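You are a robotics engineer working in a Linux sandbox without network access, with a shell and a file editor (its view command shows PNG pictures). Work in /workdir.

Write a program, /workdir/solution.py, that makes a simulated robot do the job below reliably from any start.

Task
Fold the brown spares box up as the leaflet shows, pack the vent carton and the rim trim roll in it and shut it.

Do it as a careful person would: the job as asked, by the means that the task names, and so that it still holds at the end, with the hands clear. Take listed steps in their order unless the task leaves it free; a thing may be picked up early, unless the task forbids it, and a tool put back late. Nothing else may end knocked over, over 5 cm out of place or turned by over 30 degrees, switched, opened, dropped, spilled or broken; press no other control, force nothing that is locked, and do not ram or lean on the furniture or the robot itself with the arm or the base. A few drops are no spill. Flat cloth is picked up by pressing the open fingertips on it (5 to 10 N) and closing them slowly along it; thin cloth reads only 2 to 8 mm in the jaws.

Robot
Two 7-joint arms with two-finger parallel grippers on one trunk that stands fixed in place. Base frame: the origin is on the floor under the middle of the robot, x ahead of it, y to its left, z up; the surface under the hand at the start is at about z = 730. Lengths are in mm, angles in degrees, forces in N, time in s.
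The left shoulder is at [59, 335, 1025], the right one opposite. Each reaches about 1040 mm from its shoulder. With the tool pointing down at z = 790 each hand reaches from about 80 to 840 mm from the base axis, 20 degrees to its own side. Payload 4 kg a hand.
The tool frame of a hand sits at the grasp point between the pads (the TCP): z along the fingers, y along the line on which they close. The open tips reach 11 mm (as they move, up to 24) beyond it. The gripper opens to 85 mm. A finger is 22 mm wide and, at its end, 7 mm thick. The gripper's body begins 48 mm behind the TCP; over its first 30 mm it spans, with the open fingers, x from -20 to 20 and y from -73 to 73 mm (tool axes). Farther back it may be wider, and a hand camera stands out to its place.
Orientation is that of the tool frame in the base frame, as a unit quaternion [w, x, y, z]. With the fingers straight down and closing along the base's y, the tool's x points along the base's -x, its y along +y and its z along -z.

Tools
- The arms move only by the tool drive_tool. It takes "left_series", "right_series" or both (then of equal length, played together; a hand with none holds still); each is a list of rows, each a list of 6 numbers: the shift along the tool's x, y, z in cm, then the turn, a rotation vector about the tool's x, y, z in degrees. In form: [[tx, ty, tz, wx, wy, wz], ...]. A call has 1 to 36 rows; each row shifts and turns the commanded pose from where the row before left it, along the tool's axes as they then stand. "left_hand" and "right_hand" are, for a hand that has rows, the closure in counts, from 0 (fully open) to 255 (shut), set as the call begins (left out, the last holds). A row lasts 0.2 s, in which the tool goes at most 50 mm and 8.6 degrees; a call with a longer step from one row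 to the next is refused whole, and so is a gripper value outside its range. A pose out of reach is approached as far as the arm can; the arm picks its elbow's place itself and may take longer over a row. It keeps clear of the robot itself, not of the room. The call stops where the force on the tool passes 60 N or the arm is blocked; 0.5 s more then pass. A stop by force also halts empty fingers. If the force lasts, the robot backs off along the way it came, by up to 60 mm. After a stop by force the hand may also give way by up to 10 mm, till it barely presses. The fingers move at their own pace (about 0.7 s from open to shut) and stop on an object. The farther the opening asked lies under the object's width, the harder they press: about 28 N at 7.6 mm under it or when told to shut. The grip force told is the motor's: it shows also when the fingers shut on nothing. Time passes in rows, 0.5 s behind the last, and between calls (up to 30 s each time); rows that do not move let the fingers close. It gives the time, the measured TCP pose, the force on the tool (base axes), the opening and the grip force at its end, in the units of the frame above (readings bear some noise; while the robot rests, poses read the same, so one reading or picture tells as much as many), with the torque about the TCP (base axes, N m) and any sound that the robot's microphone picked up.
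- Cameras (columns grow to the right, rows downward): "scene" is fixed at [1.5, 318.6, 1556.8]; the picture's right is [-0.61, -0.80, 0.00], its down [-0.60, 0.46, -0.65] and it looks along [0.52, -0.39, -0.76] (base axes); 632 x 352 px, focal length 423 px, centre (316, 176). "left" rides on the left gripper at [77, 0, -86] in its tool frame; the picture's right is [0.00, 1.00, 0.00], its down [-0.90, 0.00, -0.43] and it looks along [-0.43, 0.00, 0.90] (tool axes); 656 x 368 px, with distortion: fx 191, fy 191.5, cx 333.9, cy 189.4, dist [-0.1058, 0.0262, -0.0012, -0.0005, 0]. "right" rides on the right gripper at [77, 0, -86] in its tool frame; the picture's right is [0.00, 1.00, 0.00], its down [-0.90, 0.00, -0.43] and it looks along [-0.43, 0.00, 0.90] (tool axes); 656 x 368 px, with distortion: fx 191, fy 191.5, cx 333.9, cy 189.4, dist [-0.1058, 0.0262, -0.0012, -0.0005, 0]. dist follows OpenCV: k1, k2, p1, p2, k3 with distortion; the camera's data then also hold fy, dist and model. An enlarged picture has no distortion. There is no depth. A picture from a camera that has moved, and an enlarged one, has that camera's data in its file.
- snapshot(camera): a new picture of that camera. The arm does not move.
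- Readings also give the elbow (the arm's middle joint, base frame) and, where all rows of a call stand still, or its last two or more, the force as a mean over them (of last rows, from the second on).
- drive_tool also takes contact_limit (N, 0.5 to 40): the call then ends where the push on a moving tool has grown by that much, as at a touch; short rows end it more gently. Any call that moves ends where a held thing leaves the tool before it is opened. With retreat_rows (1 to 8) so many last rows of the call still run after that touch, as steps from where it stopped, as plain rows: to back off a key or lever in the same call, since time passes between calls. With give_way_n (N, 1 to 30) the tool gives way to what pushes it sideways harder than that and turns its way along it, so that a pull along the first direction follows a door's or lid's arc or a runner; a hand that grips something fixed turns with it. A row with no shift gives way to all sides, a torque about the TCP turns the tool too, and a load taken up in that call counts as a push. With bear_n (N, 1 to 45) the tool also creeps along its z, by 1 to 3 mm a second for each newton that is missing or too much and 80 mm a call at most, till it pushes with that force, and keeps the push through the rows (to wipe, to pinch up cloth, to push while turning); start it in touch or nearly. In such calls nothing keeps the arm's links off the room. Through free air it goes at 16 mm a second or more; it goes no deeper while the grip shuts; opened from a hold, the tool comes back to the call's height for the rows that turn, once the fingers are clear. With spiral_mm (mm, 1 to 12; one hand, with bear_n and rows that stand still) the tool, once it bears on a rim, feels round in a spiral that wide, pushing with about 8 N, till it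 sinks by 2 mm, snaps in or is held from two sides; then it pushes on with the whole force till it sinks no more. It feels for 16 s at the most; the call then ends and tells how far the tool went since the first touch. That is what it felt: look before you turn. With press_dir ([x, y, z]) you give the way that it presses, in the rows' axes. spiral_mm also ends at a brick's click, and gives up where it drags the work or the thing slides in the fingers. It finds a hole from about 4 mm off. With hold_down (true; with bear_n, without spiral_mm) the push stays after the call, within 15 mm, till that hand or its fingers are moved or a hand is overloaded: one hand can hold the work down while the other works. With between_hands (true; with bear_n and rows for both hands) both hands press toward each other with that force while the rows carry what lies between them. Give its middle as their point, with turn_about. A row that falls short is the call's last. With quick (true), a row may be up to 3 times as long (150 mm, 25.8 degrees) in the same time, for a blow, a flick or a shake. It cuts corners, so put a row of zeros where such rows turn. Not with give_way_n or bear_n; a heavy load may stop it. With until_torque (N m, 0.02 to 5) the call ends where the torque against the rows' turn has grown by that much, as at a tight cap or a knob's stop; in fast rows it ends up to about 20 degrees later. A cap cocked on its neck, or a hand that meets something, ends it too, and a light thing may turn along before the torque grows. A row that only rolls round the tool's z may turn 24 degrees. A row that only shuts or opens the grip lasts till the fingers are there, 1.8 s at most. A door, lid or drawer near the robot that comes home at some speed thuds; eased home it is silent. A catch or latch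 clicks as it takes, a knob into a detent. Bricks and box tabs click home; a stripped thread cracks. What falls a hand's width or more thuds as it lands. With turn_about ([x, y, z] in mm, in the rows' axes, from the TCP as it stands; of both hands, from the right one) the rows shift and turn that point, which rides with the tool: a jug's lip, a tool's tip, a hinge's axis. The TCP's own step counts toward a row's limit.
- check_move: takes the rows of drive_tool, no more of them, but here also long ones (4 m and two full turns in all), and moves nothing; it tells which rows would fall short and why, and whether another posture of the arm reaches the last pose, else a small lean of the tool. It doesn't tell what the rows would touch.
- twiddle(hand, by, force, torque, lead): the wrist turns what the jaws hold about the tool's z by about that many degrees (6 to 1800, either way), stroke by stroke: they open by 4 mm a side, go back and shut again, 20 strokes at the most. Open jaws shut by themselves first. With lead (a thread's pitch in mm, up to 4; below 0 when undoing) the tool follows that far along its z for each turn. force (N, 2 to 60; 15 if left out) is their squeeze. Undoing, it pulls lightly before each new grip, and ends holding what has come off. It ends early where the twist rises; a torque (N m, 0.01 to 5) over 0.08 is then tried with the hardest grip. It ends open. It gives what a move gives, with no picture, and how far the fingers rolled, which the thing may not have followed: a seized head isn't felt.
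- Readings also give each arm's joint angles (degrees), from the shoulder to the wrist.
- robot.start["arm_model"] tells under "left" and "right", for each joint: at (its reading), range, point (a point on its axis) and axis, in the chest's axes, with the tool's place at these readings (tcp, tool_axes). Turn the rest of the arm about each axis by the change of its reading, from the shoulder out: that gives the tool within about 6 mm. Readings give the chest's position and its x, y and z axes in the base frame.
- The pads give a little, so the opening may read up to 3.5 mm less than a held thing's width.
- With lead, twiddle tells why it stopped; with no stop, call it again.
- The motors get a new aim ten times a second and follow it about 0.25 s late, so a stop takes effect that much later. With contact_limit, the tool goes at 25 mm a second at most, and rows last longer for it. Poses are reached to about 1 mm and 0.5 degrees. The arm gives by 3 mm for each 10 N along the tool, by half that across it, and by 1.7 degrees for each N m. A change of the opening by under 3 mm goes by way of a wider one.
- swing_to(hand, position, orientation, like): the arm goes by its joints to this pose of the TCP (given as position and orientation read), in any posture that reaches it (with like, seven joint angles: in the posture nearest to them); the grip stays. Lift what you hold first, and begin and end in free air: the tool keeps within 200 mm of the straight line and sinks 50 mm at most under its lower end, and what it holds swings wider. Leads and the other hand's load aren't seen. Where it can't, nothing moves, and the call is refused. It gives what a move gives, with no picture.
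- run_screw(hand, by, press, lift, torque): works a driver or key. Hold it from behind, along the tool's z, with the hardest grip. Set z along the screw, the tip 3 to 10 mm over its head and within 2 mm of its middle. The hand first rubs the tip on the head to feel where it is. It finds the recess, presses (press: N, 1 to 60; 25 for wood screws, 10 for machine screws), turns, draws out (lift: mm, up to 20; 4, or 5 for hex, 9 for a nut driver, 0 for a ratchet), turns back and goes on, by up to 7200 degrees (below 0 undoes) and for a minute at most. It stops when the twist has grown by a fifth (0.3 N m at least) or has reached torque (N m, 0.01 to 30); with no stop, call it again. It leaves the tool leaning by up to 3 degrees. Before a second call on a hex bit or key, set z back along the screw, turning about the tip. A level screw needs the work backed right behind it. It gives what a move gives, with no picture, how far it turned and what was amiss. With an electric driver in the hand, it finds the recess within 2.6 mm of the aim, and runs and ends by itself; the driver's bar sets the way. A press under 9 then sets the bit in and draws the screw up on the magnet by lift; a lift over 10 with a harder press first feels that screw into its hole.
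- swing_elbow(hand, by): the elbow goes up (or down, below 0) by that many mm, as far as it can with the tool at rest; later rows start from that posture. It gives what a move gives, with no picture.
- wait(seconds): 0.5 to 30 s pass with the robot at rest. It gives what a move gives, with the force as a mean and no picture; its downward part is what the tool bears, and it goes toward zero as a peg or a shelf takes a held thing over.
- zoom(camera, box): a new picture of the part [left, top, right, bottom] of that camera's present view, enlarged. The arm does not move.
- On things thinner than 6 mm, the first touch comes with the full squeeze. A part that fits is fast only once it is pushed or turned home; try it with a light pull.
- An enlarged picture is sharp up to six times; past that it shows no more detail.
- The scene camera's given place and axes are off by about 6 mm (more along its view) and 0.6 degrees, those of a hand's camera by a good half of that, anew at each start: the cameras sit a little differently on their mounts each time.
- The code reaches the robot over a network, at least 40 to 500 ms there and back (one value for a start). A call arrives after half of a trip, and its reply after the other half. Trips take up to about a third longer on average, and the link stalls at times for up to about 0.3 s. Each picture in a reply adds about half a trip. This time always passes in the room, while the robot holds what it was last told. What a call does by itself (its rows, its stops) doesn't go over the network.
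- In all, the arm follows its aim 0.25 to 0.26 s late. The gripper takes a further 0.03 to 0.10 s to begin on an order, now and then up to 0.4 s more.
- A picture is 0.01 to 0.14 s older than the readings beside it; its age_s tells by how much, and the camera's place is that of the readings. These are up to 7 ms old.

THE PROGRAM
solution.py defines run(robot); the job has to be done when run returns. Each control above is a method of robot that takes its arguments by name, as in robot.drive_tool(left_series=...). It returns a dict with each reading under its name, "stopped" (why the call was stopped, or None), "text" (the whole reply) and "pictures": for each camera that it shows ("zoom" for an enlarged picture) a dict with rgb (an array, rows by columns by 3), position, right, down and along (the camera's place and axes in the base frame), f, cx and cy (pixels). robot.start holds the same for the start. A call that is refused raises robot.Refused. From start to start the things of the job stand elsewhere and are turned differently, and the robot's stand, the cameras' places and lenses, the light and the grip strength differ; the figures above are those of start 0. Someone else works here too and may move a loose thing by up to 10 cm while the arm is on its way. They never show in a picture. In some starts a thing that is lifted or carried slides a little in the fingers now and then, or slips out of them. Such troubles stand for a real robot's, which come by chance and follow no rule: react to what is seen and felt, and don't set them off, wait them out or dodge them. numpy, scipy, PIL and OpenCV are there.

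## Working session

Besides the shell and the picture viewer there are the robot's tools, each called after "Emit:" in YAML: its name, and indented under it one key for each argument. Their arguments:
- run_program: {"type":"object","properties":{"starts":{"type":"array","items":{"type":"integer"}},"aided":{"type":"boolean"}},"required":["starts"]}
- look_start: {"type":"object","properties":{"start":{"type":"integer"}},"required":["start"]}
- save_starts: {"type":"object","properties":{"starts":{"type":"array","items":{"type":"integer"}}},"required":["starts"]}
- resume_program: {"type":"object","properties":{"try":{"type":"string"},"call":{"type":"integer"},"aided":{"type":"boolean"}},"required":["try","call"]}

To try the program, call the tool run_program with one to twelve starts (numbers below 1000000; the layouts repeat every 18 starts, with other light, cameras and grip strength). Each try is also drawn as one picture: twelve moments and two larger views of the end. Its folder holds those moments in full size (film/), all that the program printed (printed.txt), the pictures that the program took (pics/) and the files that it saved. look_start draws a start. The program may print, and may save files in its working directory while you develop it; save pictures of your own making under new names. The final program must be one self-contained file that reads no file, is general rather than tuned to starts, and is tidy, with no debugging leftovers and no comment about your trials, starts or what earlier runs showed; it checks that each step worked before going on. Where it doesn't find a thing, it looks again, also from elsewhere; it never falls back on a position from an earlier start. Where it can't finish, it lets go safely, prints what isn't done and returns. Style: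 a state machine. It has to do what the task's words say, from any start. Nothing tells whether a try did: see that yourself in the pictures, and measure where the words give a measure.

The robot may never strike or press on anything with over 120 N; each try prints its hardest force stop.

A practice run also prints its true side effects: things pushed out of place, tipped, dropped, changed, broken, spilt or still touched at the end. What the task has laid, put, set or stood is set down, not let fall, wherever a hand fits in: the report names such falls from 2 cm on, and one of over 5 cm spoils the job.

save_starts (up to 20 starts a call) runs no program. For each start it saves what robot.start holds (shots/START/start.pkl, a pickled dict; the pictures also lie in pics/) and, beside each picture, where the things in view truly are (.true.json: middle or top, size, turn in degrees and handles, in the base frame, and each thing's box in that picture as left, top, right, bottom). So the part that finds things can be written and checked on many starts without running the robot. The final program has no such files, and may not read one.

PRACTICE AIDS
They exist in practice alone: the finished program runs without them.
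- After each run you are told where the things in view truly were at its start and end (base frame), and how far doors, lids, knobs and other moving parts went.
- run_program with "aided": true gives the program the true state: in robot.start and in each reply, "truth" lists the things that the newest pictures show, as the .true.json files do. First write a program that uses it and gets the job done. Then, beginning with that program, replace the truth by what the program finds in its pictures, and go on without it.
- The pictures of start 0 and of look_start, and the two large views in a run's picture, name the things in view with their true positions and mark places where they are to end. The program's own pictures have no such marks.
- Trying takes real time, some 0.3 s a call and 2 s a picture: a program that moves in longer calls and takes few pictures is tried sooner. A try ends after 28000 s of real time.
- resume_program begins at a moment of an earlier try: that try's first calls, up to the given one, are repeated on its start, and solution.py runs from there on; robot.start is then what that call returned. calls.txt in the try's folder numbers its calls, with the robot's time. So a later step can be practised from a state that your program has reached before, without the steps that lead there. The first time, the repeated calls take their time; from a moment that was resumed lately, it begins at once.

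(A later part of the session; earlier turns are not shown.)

```bash
cd /workdir; cat dev/src/a_head.py dev/src/b_shapes.py
```

```text
"""Folds the brown spares box, packs the vent carton and the rim trim roll in it and shuts it.

The job is a state machine (class Job). Lengths are in mm, angles in degrees, forces in N.

Work is described in the box frame: its origin is on the table under the middle of the box's
floor, x points away from the robot, y toward the box's front wall and z up. Where the lid lies
to the robot's left the frame is mirrored and the hands swap their parts.
"""
from collections import Counter, namedtuple
from contextlib import suppress
from functools import partial

import cv2
import numpy as np
from scipy import ndimage
from scipy.spatial import cKDTree
from scipy.spatial.transform import Rotation

X, Y, Z = np.eye(3)
TABLE_HEIGHT = 730.0        # roughly; it is measured by touch


class Setback(Exception):
    """A step did not go as it should. The state machine looks again and repeats it."""


class Misplaced(Setback):
    """The box or an item does not lie where the work needs it."""


class Slipped(Setback):
    """What was between the fingers has left them."""


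def vec(*values):
    return np.array(values, float)


def cos_sin(angle):
    return np.cos(np.radians(angle)), np.sin(np.radians(angle))


def turn(axis, angle):
    """The matrix of a turn about a unit axis."""
    c, s = cos_sin(angle)
    x, y, z = axis
    return c * np.eye(3) + s * np.array([[0, -z, y], [z, 0, -x], [-y, x, 0]]) + (1 - c) * np.outer(axis, axis)


def wrap(angle, low=-180.0):
    return (angle - low) % 360.0 + low


class Frame:
    """A place on the table. With handed = -1 its y axis is mirrored."""

    def __init__(self, x, y, z, yaw=0.0, handed=1):
        self.origin = vec(x, y, z)
        self.yaw = yaw
        self.handed = handed
        self.axes = turn(Z, yaw) * vec(1, handed, 1)

    def world(self, points):
        return self.origin + np.asarray(points, float) @ self.axes.T

    def local(self, points):
        return (np.asarray(points, float) - self.origin) @ self.axes

    def heading(self, angle):
        return self.yaw + self.handed * angle


# ---------------------------------------------------------------------------------------------
# The shapes of the things
# ---------------------------------------------------------------------------------------------

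CARD = 3.0                  # thickness of the card
SIDE_HINGE, SIDE_LENGTH = 96.5, 45.2
EAR_HINGE = 78.2
FRONT_HINGE, FRONT_LENGTH = 81.7, 94.8
BACK_HINGE, BACK_LENGTH = -81.6, 44.8
LID_HINGE, LID_LENGTH = -126.4, 153.2
WING_HINGE, WING_LENGTH = 92.0, 36.5
FLAP_HINGE, FLAP_LENGTH = -279.6, 36.9
WALL_HEIGHT = 48.0
CARTON_SIZE = (80.0, 48.0, 28.0)
ROLL_DIAMETER, ROLL_HEIGHT = 56.0, 20.0
SIDES = {"far": 1, "near": -1}

# A convex piece of a thing. One that hangs on a parent folds up about the line through `hinge`
# that lies square to `outward`, by the angle that bears its name.
Slab = namedtuple("Slab", "name outline thickness parent hinge outward", defaults=(None, None, None))


def oblong(x0, x1, y0, y1):
    return [(x0, y0), (x1, y0), (x1, y1), (x0, y1)]


def blank_slabs():
    """The panels of the box as they lie when it is flat."""
    def across(name, parent, half, y0, y1, taper=0.0):
        outline = [(-half, y0), (half, y0), (half - taper, y1), (taper - half, y1)]
        return Slab(name, outline, CARD, parent, (0, y0), np.sign(y1 - y0) * Y)

    slabs = [
        Slab("floor", oblong(-SIDE_HINGE, SIDE_HINGE, BACK_HINGE, FRONT_HINGE), CARD),
        across("front wall", "floor", 95.0, FRONT_HINGE, 126.7),
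        across("wall top", "front wall", 94.0, 126.7, 133.4),
        across("inner wall", "wall top", 93.5, 133.4, FRONT_HINGE + FRONT_LENGTH, taper=3.0),
        across("back wall", "floor", 95.0, BACK_HINGE, LID_HINGE),
        across("lid", "back wall", WING_HINGE, LID_HINGE, FLAP_HINGE),
        across("flap", "lid", 87.5, FLAP_HINGE, FLAP_HINGE - FLAP_LENGTH, taper=12.3)]
    for where, sign in SIDES.items():
        def piece(name, parent, hinge, outward, outline):
            slabs.append(Slab(name, np.array(outline) * (sign, 1), CARD, parent,
                              (sign * hinge[0], hinge[1]), outward * vec(sign, 1, 1)))

        side = f"{where} side"
        piece(side, "floor", (SIDE_HINGE, 0), X, oblong(SIDE_HINGE, SIDE_HINGE + SIDE_LENGTH, -EAR_HINGE, EAR_HINGE))
        piece(f"{where} front ear", side, (0, EAR_HINGE), Y,
              [(99.5, EAR_HINGE), (140, EAR_HINGE), (140, 118), (130.3, 136.5), (99.5, 136.5)])
        piece(f"{where} back ear", side, (0, -EAR_HINGE), -Y,
              [(99.5, -EAR_HINGE), (140, -EAR_HINGE), (140, -110), (130, -130), (99.5, -130)])
        piece(f"{where} wing", "lid", (WING_HINGE, 0), X,
              [(92, -131), (107, -140), (117.5, -153), (128.5, -173), (128.5, -258), (92, -273)])
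        piece("inner wall", "wall top", (0, 133.4), Y, oblong(37, 69, 170, 179.5))
    return slabs


def carton_slabs():
    length, width, height = CARTON_SIZE
    return [Slab("vent carton", oblong(-length / 2, length / 2, -width / 2, width / 2), height)]


def roll_slabs():
    return [Slab("rim trim roll", ROLL_DIAMETER / 2 * np.transpose(cos_sin(np.arange(0, 360, 15))), ROLL_HEIGHT)]


class Thing:
    """A body of slabs, with what is known of its place and its hinges."""

    def __init__(self, colour, slabs, spacing):
        self.colour = colour
        self.slabs = slabs
        self.name = slabs[0].name
        self.width = np.ptp(np.array(slabs[0].outline)[:, 1])
        self.state = dict(x=0.0, y=0.0, z=TABLE_HEIGHT, yaw=0.0, handed=1)
        self.state.update({slab.name: 0.0 for slab in slabs if slab.parent})
        self.corners, points, directions, owners = [], [], [], []
        for index, slab in enumerate(slabs):
            low = np.c_[slab.outline, np.zeros(len(slab.outline))]
            high = low + slab.thickness * Z
            self.corners.append(np.vstack([low, high]))
            for start, end in zip(np.vstack([low, high, low]),
                                  np.vstack([np.roll(low, 1, 0), np.roll(high, 1, 0), high])):
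                length = np.linalg.norm(end - start)
                count = round(length / spacing)
                points += [start + (end - start) * (i + 0.5) / count for i in range(count)]
                directions += [(end - start) / length] * count
                owners += [index] * count
        self.edge_points, self.edge_directions, self.owners = map(np.array, (points, directions, owners))

    @property
    def frame(self):
        return Frame(*(self.state[key] for key in ("x", "y", "z", "yaw", "handed")))

    def placements(self):
        """The turn and the shift that take each slab to where it is."""
        frame = self.frame
        placed = {}
        for slab in self.slabs:
            if slab.parent is None:
                placed[slab.name] = frame.axes, frame.origin
            elif slab.name not in placed:
                rotation, shift = placed[slab.parent]
                fold = turn(vec(slab.outward[1], -slab.outward[0], 0), self.state[slab.name])
                pivot = vec(*slab.hinge, CARD / 2)
                placed[slab.name] = rotation @ fold, shift + rotation @ (pivot - fold @ pivot)
        return [np.array(part) for part in zip(*(placed[slab.name] for slab in self.slabs))]

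    def edges(self, which=slice(None)):
        """Points on the slabs' edges, and the edges' directions there."""
        rotations, shifts = self.placements()
        rotations, shifts = rotations[self.owners[which]], shifts[self.owners[which]]
        return (np.einsum("nij,nj->ni", rotations, self.edge_points[which]) + shifts,
                np.einsum("nij,nj->ni", rotations, self.edge_directions[which]))

    def outline(self, eye, room):
        """The edge points on the outline as seen from the eye, with that much free background beside
        them: their indices, their places and the directions that lead away from the thing."""
        points, directions = self.edges()
        normals = np.cross(directions, points - eye)
        normals /= np.linalg.norm(normals, axis=1)[:, None] + 1e-9
        rays = points + np.multiply.outer([0.2, room, -0.2, -room], normals) - eye
        flat = rays[..., :2] / np.maximum(-rays[..., 2:], 1.0)
        covered = np.zeros(flat.shape[:2], bool)
        for corners, rotation, shift in zip(self.corners, *self.placements()):
            rays = corners @ rotation.T + shift - eye
            hull = cv2.convexHull((rays[:, :2] / np.maximum(-rays[:, 2:], 1.0)).astype(np.float32))[:, 0]
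            inward = (np.roll(hull, -1, 0) - hull) @ [[0, 1], [-1, 0]]
            covered |= np.all(flat @ inward.T >= np.sum(hull * inward, axis=1), axis=-1)
        ahead = ~covered[0] & ~covered[1] & covered[2] & covered[3]
        behind = covered[0] & covered[1] & ~covered[2] & ~covered[3]
        which = np.flatnonzero(ahead | behind)
        return which, points[which], normals[which] * np.where(ahead[which], 1, -1)[:, None]
```

```bash
cd /workdir; cat dev/src/d_motion.py
```

```text
# ---------------------------------------------------------------------------------------------
# Hands
# ---------------------------------------------------------------------------------------------

# How a hand is held: the heading of its camera seen from above, and how far and toward which
# heading its wrist leans.
Stance = namedtuple("Stance", "camera lean toward", defaults=(0, 0))
UPRIGHT = Stance(180)
TIP = 24.0                  # from the TCP to the ends of the shut fingers
WRIST = 334.0               # from there back to the wrist
REACH = (275.0, 712.0)      # how near to and how far from its shoulder a wrist goes with ease
SHUT, OPEN = 0.0, 85.3


def tool_axes(pose):
    """A pose is the fingertips' place, the camera's heading and the wrist's lean along x and y."""
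    lean = Rotation.from_rotvec(np.radians([-pose[5], pose[4], 0.0])).as_matrix()
    return lean @ turn(Z, pose[3]) * vec(1, -1, -1)


def tool_point(pose):
    return pose[:3] - TIP * tool_axes(pose)[:, 2]


class Hand:
    """One arm. Its fingertips are steered in the frame that the rig works in."""

    POSTURE = (-17, 27, -60, 67, 23, 99, 143)       # elbow up and out
    JOINT_STIFFNESS = vec(1000, 1000, 1000, 1000, 480, 480, 480) * 1e3     # N mm per radian
    TOOL_GIVE = np.diag([0.14, 0.14, 0.31])         # mm per N

    def __init__(self, rig, side, start):
        self.rig = rig
        self.side = side
        self.outward = 1 if side == "left" else -1
        chest = np.array(start["chest axes"], float).T
        origin = np.array(start["chest position"], float)
        model = start["arm_model"][side]
        self.joint_zero = np.array(model["at"], float)
        self.joint_points = np.array(model["point"], float) @ chest.T + origin
        self.joint_axes = np.array(model["axis"], float) @ chest.T
        self.joint_axes /= np.linalg.norm(self.joint_axes, axis=1)[:, None]
        self.shoulder = self.joint_points[1]
        self.aim = self.measured()
        self.stance = UPRIGHT

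    def reading(self, name):
        return np.array(self.rig.reply[f"{self.side}_{name}"], float)

    def wrap_camera(self, heading):
        """The same heading, within the range that the wrist turns through."""
        return wrap(heading, 135.0 if self.side == "left" else -135.0)

    def measured(self):
        axes = Rotation.from_quat(np.roll(self.reading("orientation"), -1)).as_matrix()
        up = -axes[:, 2]
        lean = np.degrees(np.arccos(np.clip(up[2], -1, 1))) * up[:2] / max(np.hypot(*up[:2]), 1e-9)
        camera = tool_axes(np.r_[0, 0, 0, 0, lean]).T @ axes[:, 0]
        heading = self.wrap_camera(np.degrees(np.arctan2(-camera[1], camera[0])))
        return np.r_[self.reading("position") + TIP * axes[:, 2], heading, lean]

    @property
    def tip(self):
        return self.rig.frame.local(self.measured()[:3])

    @property
    def aimed_tip(self):
        return self.rig.frame.local(self.aim[:3])

    @property
    def force(self):
        return self.reading("force") @ self.rig.frame.axes

    @property
    def opening(self):
        return float(self.reading("gripper_width"))

    @property
    def holding(self):
        return self.opening > 1.5 and self.reading("grasp_force") > 5

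    def strain(self, tips, stance, frame):
        """How far the wrist would be out of easy reach with the fingertips at these places (base frame)."""
        lean = stance.lean * np.array(cos_sin(frame.heading(stance.toward)))
        arm = tips - WRIST * tool_axes(np.r_[0, 0, 0, 0, lean])[:, 2] - self.shoulder
        length = np.linalg.norm(arm, axis=-1, keepdims=True)
        level = np.maximum(np.sum(arm[..., :2] ** 2, axis=-1, keepdims=True), 1.0)
        return arm[..., :2] * length * (length - np.clip(length, *REACH)) / level

    def pose(self, tip, stance, frame=None):
        """The pose for that place and stance; the hand leans a little more where its reach asks for it."""
        frame = frame or self.rig.frame
        tip = frame.world(tip)
        relief = np.clip(-self.strain(tip, stance, frame) / WRIST, -0.3, 0.3)
        lean = stance.lean * np.array(cos_sin(frame.heading(stance.toward))) + np.degrees(relief)
        return np.r_[tip + 9 * np.linalg.norm(relief) * Z, self.wrap_camera(frame.heading(stance.camera)), lean]

    def compliance(self):
        """The matrix that tells how far a force on the fingertips bends the arm as it now stands."""
        rotation, shift, points, axes = np.eye(3), np.zeros(3), [], []
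        for point, axis, angle in zip(self.joint_points, self.joint_axes,
                                      self.reading("joint angles") - self.joint_zero):
            points.append(rotation @ point + shift)
            axes.append(rotation @ axis)
            step = turn(axis, angle)
            shift = shift + rotation @ (point - step @ point)
            rotation = rotation @ step
        pose = self.measured()
        at_tip = np.cross(axes, pose[:3] - np.array(points))
        at_tool = np.cross(axes, tool_point(pose) - np.array(points))
        tool = tool_axes(pose)
        give = at_tool.T @ (at_tip / self.JOINT_STIFFNESS[:, None]) + tool @ self.TOOL_GIVE @ tool.T
        return self.rig.frame.axes.T @ give @ self.rig.frame.axes

    def bend(self, force):
        """How far to aim beyond a contact to meet that force; no farther than the arm takes without stopping."""
        bend = self.compliance() @ force
        return bend * min(1.0, 33 / np.linalg.norm(bend))

    def path(self, *tips, stance=None):
        self.stance = stance or self.stance
        return [self.pose(tip, self.stance) for tip in tips]

    def move(self, *tips, stance=None, grip=None, **options):
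        grips = {} if grip is None else {self: grip}
        return self.rig.drive({self: self.path(*tips, stance=stance)}, grips, **options)

    def sink(self, *tips, limit=6.0):
        """Goes where nothing should be in the way, gently enough to stop if something is.
        The arm follows short rows more exactly than long ones."""
        if self.move(*tips, touch=limit, step=5):
            raise Setback(f"the {self.side} hand met something")

    def slide(self, tip, opening, step=4):
        """Moves along what is between the fingers. The robot takes that for a slip and stops, so it goes on."""
        for _ in range(3):
            with suppress(Slipped):
                self.move(tip, tip, grip=opening, step=step)
                return

    def lift_off(self, height):
        """The path that takes the load off the fingertips without dragging them, and then rises."""
        tip = self.measured()[:3]
        return [np.r_[tip + rise * Z, self.aim[3:]] for rise in (3, max(3, height - self.tip[2]))]

    def grip(self, opening):
        self.rig.drive({self: [self.aim] * 2}, {self: opening})

    def swing(self, pose, posture=None):
        """Goes by the joints. This also sets the hand's aim anew, which stops and loads leave a little off."""
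        like = self.reading("joint angles") if posture is None else posture
        orientation = np.roll(Rotation.from_matrix(tool_axes(pose)).as_quat(), 1)
        reply = self.rig.call("swing_to", hand=self.side, position=tool_point(pose).tolist(),
                              orientation=orientation.tolist(), like=[float(angle) for angle in like])
        if reply["stopped"]:
            raise Setback(reply["stopped"])
        self.aim = pose


class Rig:
    """The robot with its two hands and its latest readings."""

    def __init__(self, robot):
        self.robot = robot
        self.reply = robot.start
        self.sounds = ""
        self.frame = Frame(0, 0, TABLE_HEIGHT)
        self.left = Hand(self, "left", robot.start)
        self.right = Hand(self, "right", robot.start)
        self.hands = (self.left, self.right)

    def call(self, control, **arguments):
        try:
            reply = getattr(self.robot, control)(**arguments)
        except self.robot.Refused as refusal:
            raise Setback(f"{control} was refused: {refusal}") from refusal
        if "left_position" in reply:
            self.reply = reply
            self.sounds += str(reply.get("heard") or "")
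            for hand in self.hands if reply["stopped"] else ():
                hand.aim = hand.measured()
        return reply

    def wait(self, seconds):
        self.call("wait", seconds=float(seconds))

    @staticmethod
    def subdivide(start, waypoints, step):
        poses = []
        for goal in waypoints:
            shift = np.linalg.norm(goal[:3] - start[:3])
            angle = np.hypot(goal[3] - start[3], np.linalg.norm(goal[4:] - start[4:]))
            count = max(1, int(np.ceil(max(shift / step, angle / 7.0) - 1e-6)))
            poses += list(np.linspace(start, goal, count + 1)[1:])
            start = goal
        return poses

    @staticmethod
    def rows(poses):
        rows = []
        for start, goal in zip(poses, poses[1:]):
            axes = tool_axes(start)
            shift = (tool_point(goal) - tool_point(start)) @ axes / 10
            twist = Rotation.from_matrix(axes.T @ tool_axes(goal)).as_rotvec()
            rows.append(np.r_[shift, np.degrees(twist)].tolist())
        return rows

    def drive(self, paths, grips=None, step=40, touch=None):
        """Takes the hands along their paths. With touch, it tells whether so hard a touch ended the move."""
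        paths = {hand: self.subdivide(hand.aim, path, step) for hand, path in paths.items()}
        length = max(map(len, paths.values()))
        for first in range(0, length, 36):
            arguments = {"contact_limit": touch} if touch else {}
            for hand, path in paths.items():
                poses = [path[min(i, len(path) - 1)] for i in range(first, min(first + 36, length))]
                arguments[f"{hand.side}_series"] = self.rows([hand.aim] + poses)
                if grips and hand in grips:
                    arguments[f"{hand.side}_hand"] = round(np.interp(grips[hand], (SHUT, 42, OPEN), (255, 128, 0)))
                hand.aim = poses[-1]
            stopped = self.call("drive_tool", **arguments)["stopped"]
            if stopped and "left the tool" in stopped:
                raise Slipped(stopped)
            if stopped and touch:
                return True
            if stopped:
                raise Setback(stopped)
            for hand in paths:
                if np.linalg.norm(hand.measured()[:3] - hand.aim[:3]) > 12 + np.linalg.norm(hand.force):
                    hand.aim = hand.measured()
                    raise Setback(f"the {hand.side} hand fell short of its aim")
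        return False
```

```bash
cd /workdir; cat dev/src/e_bench.py
```

```text
# ---------------------------------------------------------------------------------------------
# Keeping track of the things and moving them about
# ---------------------------------------------------------------------------------------------

# The front hand works at the front wall's end of the box, the rear hand at the lid's end.
FRONT, REAR = 1, -1
HOME = {FRONT: vec(20, 130, 230), REAR: vec(20, -170, 230)}
PINNING = {FRONT: Stance(180, 30, 90), REAR: Stance(180, 30, 270)}
REACHING_IN = Stance(180, 42, 90)
LOCKING = Stance(0, 25, 285)
LENGTHWISE = Stance(270)
TUCKING = Stance(270, 10, 0)
ANCHORING = Stance(270, 84, 90)

# What a stage of the work needs of the box's place: the points that are hardest to reach,
# those that need the table under them and those that have to be clear of other things.
Needs = namedtuple("Needs", "reaches support room")
FINGER_ROOM = [(152, -22, 0), (-152, -22, 0), (140, -235, 0), (-140, -235, 0),
               (140, 120, 0), (-140, 120, 0), (0, 190, 0), (0, -335, 0)]
FOLDING = Needs(
    [(end, (sign * x, y, z), stance) for sign in (1, -1) for end, x, y, z, stance in (
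        (REAR, 160, -22, 0, UPRIGHT), (REAR, 138, -92, 14, UPRIGHT), (FRONT, 138, 92, 14, UPRIGHT),
        (REAR, 146, -235, 0, UPRIGHT), (FRONT, 62, -205, 3, PINNING[FRONT]), (FRONT, 0, 50, 60, UPRIGHT))],
    FINGER_ROOM, FINGER_ROOM + [(185, y, 0) for y in range(-260, 121, 76)])
SHUTTING = Needs(
    [(REAR, (18, 90, 110), TUCKING), (REAR, (10, -290, 120), LENGTHWISE), (FRONT, (-18, 74, 59), ANCHORING)],
    [(x, y, 0) for x in (-110, 110) for y in (-100, 100)], [(100, y, 0) for y in range(-300, 301, 75)])

# Places from which the left hand can look for an item that it has lost sight of.
LOOKOUTS = [(470, 200, 330), (380, 350, 300), (620, 300, 280), (400, 0, 300)]

# Points on an open hand: toward its camera, along its jaws and above its fingertips.
HAND_SHAPE = np.array([(along, sign * across, up) for sign in (1, -1) for along, across, up in (
    (11, 50, 13), (-11, 50, 13), (0, 60, 40), (20, 73, 72), (-20, 73, 72), (60, 16, 107), (99, 16, 107),
    (-55, 20, 114), (80, 47, 160))], float)


class Bench:
    """What is known of the table and the things on it, and the ways to shift them."""

    def __init__(self, robot):
        self.rig = Rig(robot)
        self.mounts = {hand: np.zeros(7) for hand in self.rig.hands}
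        self.box = Thing("brown", blank_slabs(), 8.0)
        self.carton = Thing("blue", carton_slabs(), 4.0)
        self.roll = Thing("black", roll_slabs(), 5.0)
        self.loose_items = [self.carton, self.roll]
        self.loose_hinges = set()
        self.shapes = []        # those that the box may have while a fold is unfinished
        self.height = TABLE_HEIGHT
        self.table = None
        self.place = None       # where the box is to lie
        self.hand = {}
        self.taken_from = None  # where the item in the hand came from

    # --- looking

    def views(self, *hands):
        return [View(self.rig.call("snapshot", camera=hand.side)["pictures"][hand.side], self.mounts[hand])
                for hand in hands or self.rig.hands]

    def survey(self, attempt):
        """Finds the table, the box and the items from high up, each attempt from another place."""
        rig = self.rig
        x, y = ((470, 200), (400, 260), (520, 150))[attempt % 3]
        rig.frame = Frame(0, 0, self.height)
        rig.drive({hand: [np.r_[hand.aim[:2], max(hand.aim[2], self.height + 350), hand.aim[3:]],
                          np.r_[420, hand.outward * np.clip(hand.outward * hand.aim[1], 120, 400),
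                                self.height + 370, hand.aim[3:]]] for hand in rig.hands},
                  dict.fromkeys(rig.hands, SHUT))
        for hand in rig.hands:
            hand.swing(hand.pose((x, y * hand.outward, 390), UPRIGHT), Hand.POSTURE)
        views = self.views()
        self.table = TableMap(views, self.height)
        self.box.state.update(x=450.0, y=-100.0, yaw=0.0, handed=1)
        if not locate(self.box, views, PLACE, 360, 18, np.arange(0, 360, 10), self.on_table, self.mounts.values()):
            raise Setback("the box is not to be seen")
        if abs(self.box.state["yaw"]) > 90:
            self.box.state.update(yaw=wrap(self.box.state["yaw"] + 180), handed=-1)
        for item in self.loose_items:
            item.state.update(x=450.0, y=100.0)
            if not self.locate_item(item, views, 450):
                raise Setback(f"the {item.name} is not to be seen")
        self.table.mark_obstacles([self.box] + self.loose_items)
        self.hand = dict(zip((FRONT, REAR), rig.hands[::self.box.state["handed"]]))
        self.place = self.choose_place(FOLDING)
        rig.frame = self.box.frame

    def on_table(self, points):
        return self.table.from_edge(points) > 0

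    def locate_item(self, item, views, span):
        if item is self.roll:
            return locate(item, views, dict(x=30.0, y=30.0), span, 8, [0], self.on_table)
        return locate(item, views, PLACE, span, 8, np.arange(0, 180, 15), self.on_table)

    def follow_box(self, views):
        """Brings the box's place up to date, and reads which of its possible shapes it has."""
        box, before, shapes, readings = self.box, self.box.state, self.shapes, []
        spreads = dict(PLACE, **dict.fromkeys(self.loose_hinges, 6.0))
        for guess in [{}, *shapes[:1], *shapes[-1:]]:
            box.state = dict(before, **guess)
            agreement = locate(box, views, spreads, 144, 12, np.arange(-30, 31, 6))
            if agreement and shapes:
                read_hinges(box, views, shapes)
                agreement = fit(box, views, dict(spreads, **dict.fromkeys(shapes[0], 6.0)))
            readings.append((agreement, box.state))
            if agreement > SURE:
                break
        agreement, box.state = max(readings, key=lambda reading: reading[0])
        if agreement < FOUND:
            box.state = before
            raise Setback("the box is not to be seen")
        self.rig.frame = box.frame

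    def go_home(self, frame=None):
        rig = self.rig
        paths = {hand: [hand.pose(HOME[end], UPRIGHT, frame or self.place)] for end, hand in self.hand.items()}
        if any(np.abs(path[0] - hand.aim).max() > 2 or hand.opening > 2 for hand, path in paths.items()):
            rig.drive(paths, dict.fromkeys(rig.hands, SHUT))
        for hand in rig.hands:
            hand.stance = UPRIGHT
            hand.swing(hand.aim)

    def look_round(self):
        self.go_home()
        views = self.views()
        self.follow_box(views)
        for item in self.loose_items:
            self.locate_item(item, views, 128)

    def check_place(self):
        """Looks whether the box lies at its place with nothing in the way."""
        self.look_round()
        if self.off_place() > 18 or any(self.in_the_way(item, [self.box.frame], 14) for item in self.loose_items):
            raise Misplaced("the things are not where the work needs them")

    def off_place(self):
        ends = [(0, 150, 0), (0, -250, 0)]
        return np.linalg.norm(self.box.frame.world(ends) - self.place.world(ends), axis=1).max()

    def feel_table(self):
        """Measures the table's height by a touch on the box's floor."""
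        self.go_home()
        hand = self.hand[FRONT if self.box.state["y"] * self.box.state["handed"] > 0 else REAR]
        other = self.hand[REAR] if hand is self.hand[FRONT] else self.hand[FRONT]
        self.follow_box(self.views())
        aside = self.rig.frame.world((0, 0, 230)) + 260 * other.outward * Y
        self.rig.drive({hand: hand.path((0, 0, 40), stance=UPRIGHT), other: other.path(self.rig.frame.local(aside))})
        if not hand.move((0, 0, -30), touch=4):
            raise Setback("the table was not felt")
        hand.move(hand.aimed_tip - 3 * Z)
        lowest = hand.measured()[2] - 9 * np.radians(np.linalg.norm(hand.aim[4:]))
        hand.move((0, 0, 80))
        spot = self.box.frame.origin
        self.follow_box(self.views(other))
        if np.abs(self.box.frame.local(spot)[:2]).max() > 60:
            raise Setback("the box was not under the finger")
        self.height = self.place.origin[2] = lowest - CARD
        for thing in [self.box] + self.loose_items:
            thing.state["z"] = self.height

    def calibrate(self):
        """Finds how the hand cameras sit on their mounts, from views of the blank with the wrists turned."""
        views, places = [], []
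        for twist, shift in ((0, (0, 0, 0)), (90, (-40, -60, -50)), (180, (-80, -20, -30))):
            self.rig.drive({hand: [hand.pose(HOME[end] + shift, Stance(180 + end * twist), self.place)]
                            for end, hand in self.hand.items()})
            views += self.views()
            self.follow_box(views[-2:])
            places.append(self.box.frame.origin)
        self.go_home()
        if np.ptp(places, axis=0).max() > 25:
            raise Setback("the box moved between the views")
        agreement = [fit(self.box, views, PLACE, self.mounts.values()) for _ in range(2)][-1]
        if agreement < 0.85:
            for mount in self.mounts.values():
                mount[:] = 0
            raise Setback("the views of the box do not agree")

    # --- planning

    def choose_place(self, needs):
        """The place for the box that the hands reach best, with room round it and few items to move."""
        handed, origin = self.box.state["handed"], self.box.frame.origin
        square = Frame(0, 0, 0, 0, handed)
        places = np.array([(x, y, self.height) for x in range(340, 640, 10) for y in range(-320, 321, 10)], float)

        def strain(reaches):
            return np.max([np.linalg.norm(self.hand[end].strain(places + square.world(tip), stance, square), axis=1)
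                           for end, tip, stance in reaches], axis=0)

        support = self.table.from_edge(places[:, None] + square.world(needs.support)).min(axis=1)
        room = self.table.from_obstacles(places[:, None] + square.world(needs.room)).min(axis=1)
        costs = ((strain(needs.reaches) / 25) ** 2 + 0.7 * (strain(SHUTTING.reaches) > 0)
                 + (np.maximum(12 - support, 0) / 8) ** 2 + (np.maximum(30 - room, 0) / 20) ** 2 + 50 * (room < 3)
                 + np.linalg.norm(places - origin, axis=1) / 500)
        outline = square.world(self.box.frame.local(self.box.edges()[0]))[:, :2]
        taken = cKDTree(np.r_[outline, square.world(FINGER_ROOM)[:, :2]])
        for item in self.loose_items:
            gaps, _ = taken.query(item.edges()[0][::4, :2] - places[:, None, :2], distance_upper_bound=60)
            costs += (gaps.min(axis=1) < 25) + np.maximum(45 - gaps.min(axis=1), 0) / 150
        return Frame(*places[costs.argmin()], 0.0, handed)

    def box_way(self):
        """The frames through which the box goes from where it lies to its place."""
        here = self.box.frame
        count = 2 + int(self.off_place() / 8)
        return [Frame(*origin, yaw, here.handed) for origin, yaw in
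                zip(np.linspace(here.origin, self.place.origin, count), np.linspace(here.yaw, 0, count))]

    def ground_taken(self, frames):
        points = self.box.frame.local(self.box.edges()[0])
        return cKDTree(np.vstack([frame.world(points) for frame in frames] + [frames[-1].world(FINGER_ROOM)])[:, :2])

    def in_the_way(self, item, frames, margin):
        return self.ground_taken(frames).query(item.edges()[0][:, :2])[0].min() < margin

    def things_besides(self, item):
        """The edges of what stands up from the table, but for that item."""
        things = [thing for thing in (self.box, self.carton, self.roll) if thing is not item]
        points = np.vstack([thing.edges()[0] for thing in things])
        return cKDTree(points[points[:, 2] > self.height + 8])

    def hand_room(self, tips, heading, item):
        """The room round the open, upright hand at these places, when it is there for that item."""
        points = np.asarray(tips)[..., None, :] + HAND_SHAPE @ turn(Z, heading).T
        return np.minimum(self.things_besides(item).query(points)[0],
                          self.table.from_obstacles(points) + 0.15 * HAND_SHAPE[:, 2]).min(axis=-1)

    def item_room(self, places, yaw, item):
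        """The room round the item if it lay at these places."""
        outline = item.edge_points[::3] @ turn(Z, yaw).T
        return self.things_besides(item).query(places[:, None] + outline, distance_upper_bound=40)[0].min(axis=1)

    def grasp_heading(self, item):
        """The camera's heading with which the left hand has most room to take the item."""
        headings = np.arange(180, 450, 30) if item is self.roll else (item.state["yaw"] - 165) % 180 + vec(165, 345)
        return max(headings[headings < 455], key=lambda heading: (
            min(self.hand_room(item.frame.origin, heading, item), 25) - (heading - 180) / 40))

    def parking_place(self, item, frames):
        places = np.array([(x, y, self.height) for x in range(220, 840, 10) for y in range(-100, 600, 10)], float)
        rim = places[:, None] + item.edge_points[::3]
        gaps = self.ground_taken(frames).query(rim[..., :2], distance_upper_bound=60)[0].min(axis=1)
        from_edge = self.table.from_edge(rim).min(axis=1)
        hand_room = self.hand_room(places, 180, item)
        usable = ((gaps > 20) & (from_edge > 3) & (self.table.from_obstacles(places) > 45) & (hand_room > 10)
                  & (self.item_room(places, 0, item) > 8) & (places[:, 1] > self.place.origin[1]))
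        for frame in frames:
            x, y, _ = frame.local(places).T
            usable &= (np.abs(x) > 140) | (y > 180) | (y < -320)
        if not usable.any():
            raise Setback(f"there is no room to put the {item.name} aside")
        costs = (np.linalg.norm(places - item.frame.origin, axis=1) + 4 * np.maximum(45 - gaps, 0)
                 + 5 * np.maximum(45 - from_edge, 0) + 10 * np.maximum(20 - hand_room, 0)
                 + 5 * np.linalg.norm(self.rig.left.strain(places, UPRIGHT, Frame(0, 0, 0)), axis=1))
        return places[usable][costs[usable].argmin()]

    # --- moving things

    def arrange(self, needs):
        """Puts aside what is in the way and brings the box to the best place for the work."""
        self.look_round()
        self.place = self.choose_place(needs)
        for item in self.loose_items:
            if self.in_the_way(item, self.box_way(), 8) or self.in_the_way(item, [self.place], 18):
                spot = self.parking_place(item, self.box_way())
                self.pick_up(item)
                self.carry(item, [spot], 34)
                if not self.set_down(item, spot):
                    raise Setback(f"the {item.name} met something on its way down")
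                self.look_round()
        for attempt in range(6):
            if self.off_place() < 8 + 2 * attempt:
                return
            if any(self.in_the_way(item, self.box_way()[1:], 3) for item in self.loose_items):
                raise Misplaced("an item is in the box's way")
            (self.pull_box if self.box.state["inner wall"] > 80 else self.drag_box)()
            self.look_round()
        raise Setback("the box does not follow the fingers")

    def drag_box(self):
        """Slides the box with one finger pressed on its floor and one on its lid."""
        rig = self.rig
        spots = {self.hand[FRONT]: vec(0, 0, CARD), self.hand[REAR]: vec(0, -245, CARD)}
        rig.drive({hand: hand.path(spot + 90 * Z, stance=UPRIGHT) for hand, spot in spots.items()})
        if rig.drive({hand: hand.path(spot + 9 * Z) for hand, spot in spots.items()}, step=5, touch=6):
            raise Setback("a finger met something above the box")
        rig.drive({hand: hand.path(spot - hand.bend(10 * Z)) for hand, spot in spots.items()}, step=4)
        for _ in range(4):
            try:
                self.follow_box(self.views())
            except Setback:
                break
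            if self.off_place() < 6 or any(np.linalg.norm(hand.tip - spot) > 50 for hand, spot in spots.items()):
                break
            way, paths = self.box_way()[:18], {}
            pulls = {hand: hand.tip - way[-1].local(way[0].world(hand.tip)) for hand in spots}
            longest = max(5.0, *map(np.linalg.norm, pulls.values()))
            for hand, pull in pulls.items():
                # A finger that the box turns about presses lightly, or it would act as a brake.
                press = 5 + 10 * np.linalg.norm(pull) / longest
                pull /= max(np.linalg.norm(pull), 5.0)
                tip = hand.tip + 3 * pull + hand.bend(press * (0.4 * pull - Z))
                paths[hand] = [hand.pose(tip, UPRIGHT, frame) for frame in way]
            rig.drive(paths)
            self.box.state.update(x=way[-1].origin[0], y=way[-1].origin[1], yaw=way[-1].yaw)
        rig.drive({hand: hand.lift_off(80) for hand in rig.hands})

    def pull_box(self):
        """Slides the box by its finished front wall."""
        hand, way = self.hand[FRONT], self.box_way()
        hold = vec(0, 78.3, 33)
        hand.move(hold + 40 * Z, stance=UPRIGHT, grip=40)
        self.follow_box(self.views())
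        hand.move(hold + 30 * Z)
        hand.sink(hold)
        hand.grip(SHUT)
        if not 6 < hand.opening < 14:
            raise Setback("the front wall is not between the fingers")
        rear = self.hand[REAR]
        self.rig.drive({hand: [hand.pose(hold, UPRIGHT, frame) for frame in way],
                        rear: [rear.pose(HOME[REAR], UPRIGHT, frame) for frame in way]})
        self.box.state.update(x=self.place.origin[0], y=self.place.origin[1], yaw=0.0)
        self.rig.frame = self.box.frame
        hand.grip(30)
        hand.move(hold + 60 * Z)

    def search_for(self, item):
        """Looks for the item from one place after another."""
        hand = self.rig.left
        for lookout in LOOKOUTS:
            self.rig.drive({hand: hand.lift_off(230) + hand.path(lookout, stance=UPRIGHT)})
            if self.locate_item(item, self.views(hand), 400):
                return
        raise Setback(f"the {item.name} is not to be seen")

    def hover_over(self, item):
        """Brings the open left hand close over the item, following it if it turns out to lie elsewhere."""
        rig, hand = self.rig, self.rig.left
        height = 220
        for _ in range(7):
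            spot = rig.frame.local(item.frame.origin) * (1, 1, 0)
            rise = hand.lift_off(height) if hand.tip[2] < height - 10 else []
            rig.drive({hand: rise + hand.path(spot + height * Z, stance=Stance(self.grasp_heading(item)))},
                      {hand: OPEN})
            if not self.locate_item(item, self.views(hand), 128):
                self.search_for(item)
                height = 220
                continue
            shift = np.linalg.norm((rig.frame.local(item.frame.origin) - spot)[:2])
            if height == 60 and shift < 5:
                return
            height = 60 if shift < 30 else 220
        raise Setback(f"the {item.name} does not lie still")

    def pick_up(self, item):
        """Takes the item in the left hand."""
        rig, hand = self.rig, self.rig.left
        rig.frame = Frame(0, 0, self.height)
        x, y, _ = self.box.frame.origin
        rig.right.move((x, min(y - 280, item.state["y"] - 300, -300), 260), stance=UPRIGHT)
        for _ in range(3):
            self.hover_over(item)
            spot = rig.frame.local(item.frame.origin) + 2 * Z
            hand.move(spot + 45 * Z)
            if not hand.move(spot, touch=6, step=5):
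                hand.grip(item.width - 12)
                if hand.holding and abs(hand.opening - item.width) < 7:
                    self.taken_from = spot
                    return
                hand.grip(OPEN)
        raise Setback(f"the {item.name} is not between the fingers")

    def carry(self, item, route, clearance, yaw=0.0):
        """Carries the item along the route (base frame), so high above the table."""
        hand, up = self.rig.left, (clearance + 2) * Z
        self.rig.frame = Frame(0, 0, self.height)
        hand.move(hand.aimed_tip * (1, 1, 0) + up, step=20)
        hand.move(*(point * (1, 1, 0) + up for point in route), stance=Stance(180 + yaw), step=25)
        if not hand.holding or abs(hand.opening - item.width) > 12:
            raise Slipped(f"the {item.name} slipped from the fingers")

    def set_down(self, item, place, yaw=0.0):
        """Lowers the item until it stands, and lets go of it. Keeps it and says no if it is stopped too early."""
        hand = self.rig.left
        spot = place + (2 - self.height) * Z
        hand.move(spot - 5 * Z, touch=5)
        if hand.tip[2] > spot[2] + 16:
            return False
        hand.grip(item.width + 14)
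        self.taken_from = None
        item.state.update(x=place[0], y=place[1], z=place[2], yaw=yaw)
        hand.move(spot + 70 * Z, step=20)
        hand.move(spot * (1, 1, 0) + 230 * Z)
        return True

    def let_go(self):
        """Puts an item in the hand back where it came from, opens what else is held and lifts both hands clear."""
        rig, left = self.rig, self.rig.left
        rig.frame = Frame(0, 0, self.height)
        spot, self.taken_from = self.taken_from, None
        if spot is not None and left.holding:
            with suppress(Setback):
                rig.drive({left: left.lift_off(80) + left.path(spot + 80 * Z)}, step=25)
            with suppress(Setback):
                left.move(left.aimed_tip * (1, 1, 0) - 3 * Z, touch=5)
        middle = (left.tip[1] + rig.right.tip[1]) / 2
        for hand in sorted(rig.hands, key=lambda hand: -hand.tip[2]):
            with suppress(Setback):
                if hand.opening > 1.5:
                    hand.grip(min(hand.opening + 20, OPEN))
            with suppress(Setback):
                rig.drive({hand: hand.lift_off(130)}, step=25)
            x, y, z = hand.tip
            y += hand.outward * max(0.0, 150 - hand.outward * (y - middle))
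            hand.move((x, y, max(z, 210)), stance=Stance(hand.aim[3]))
```

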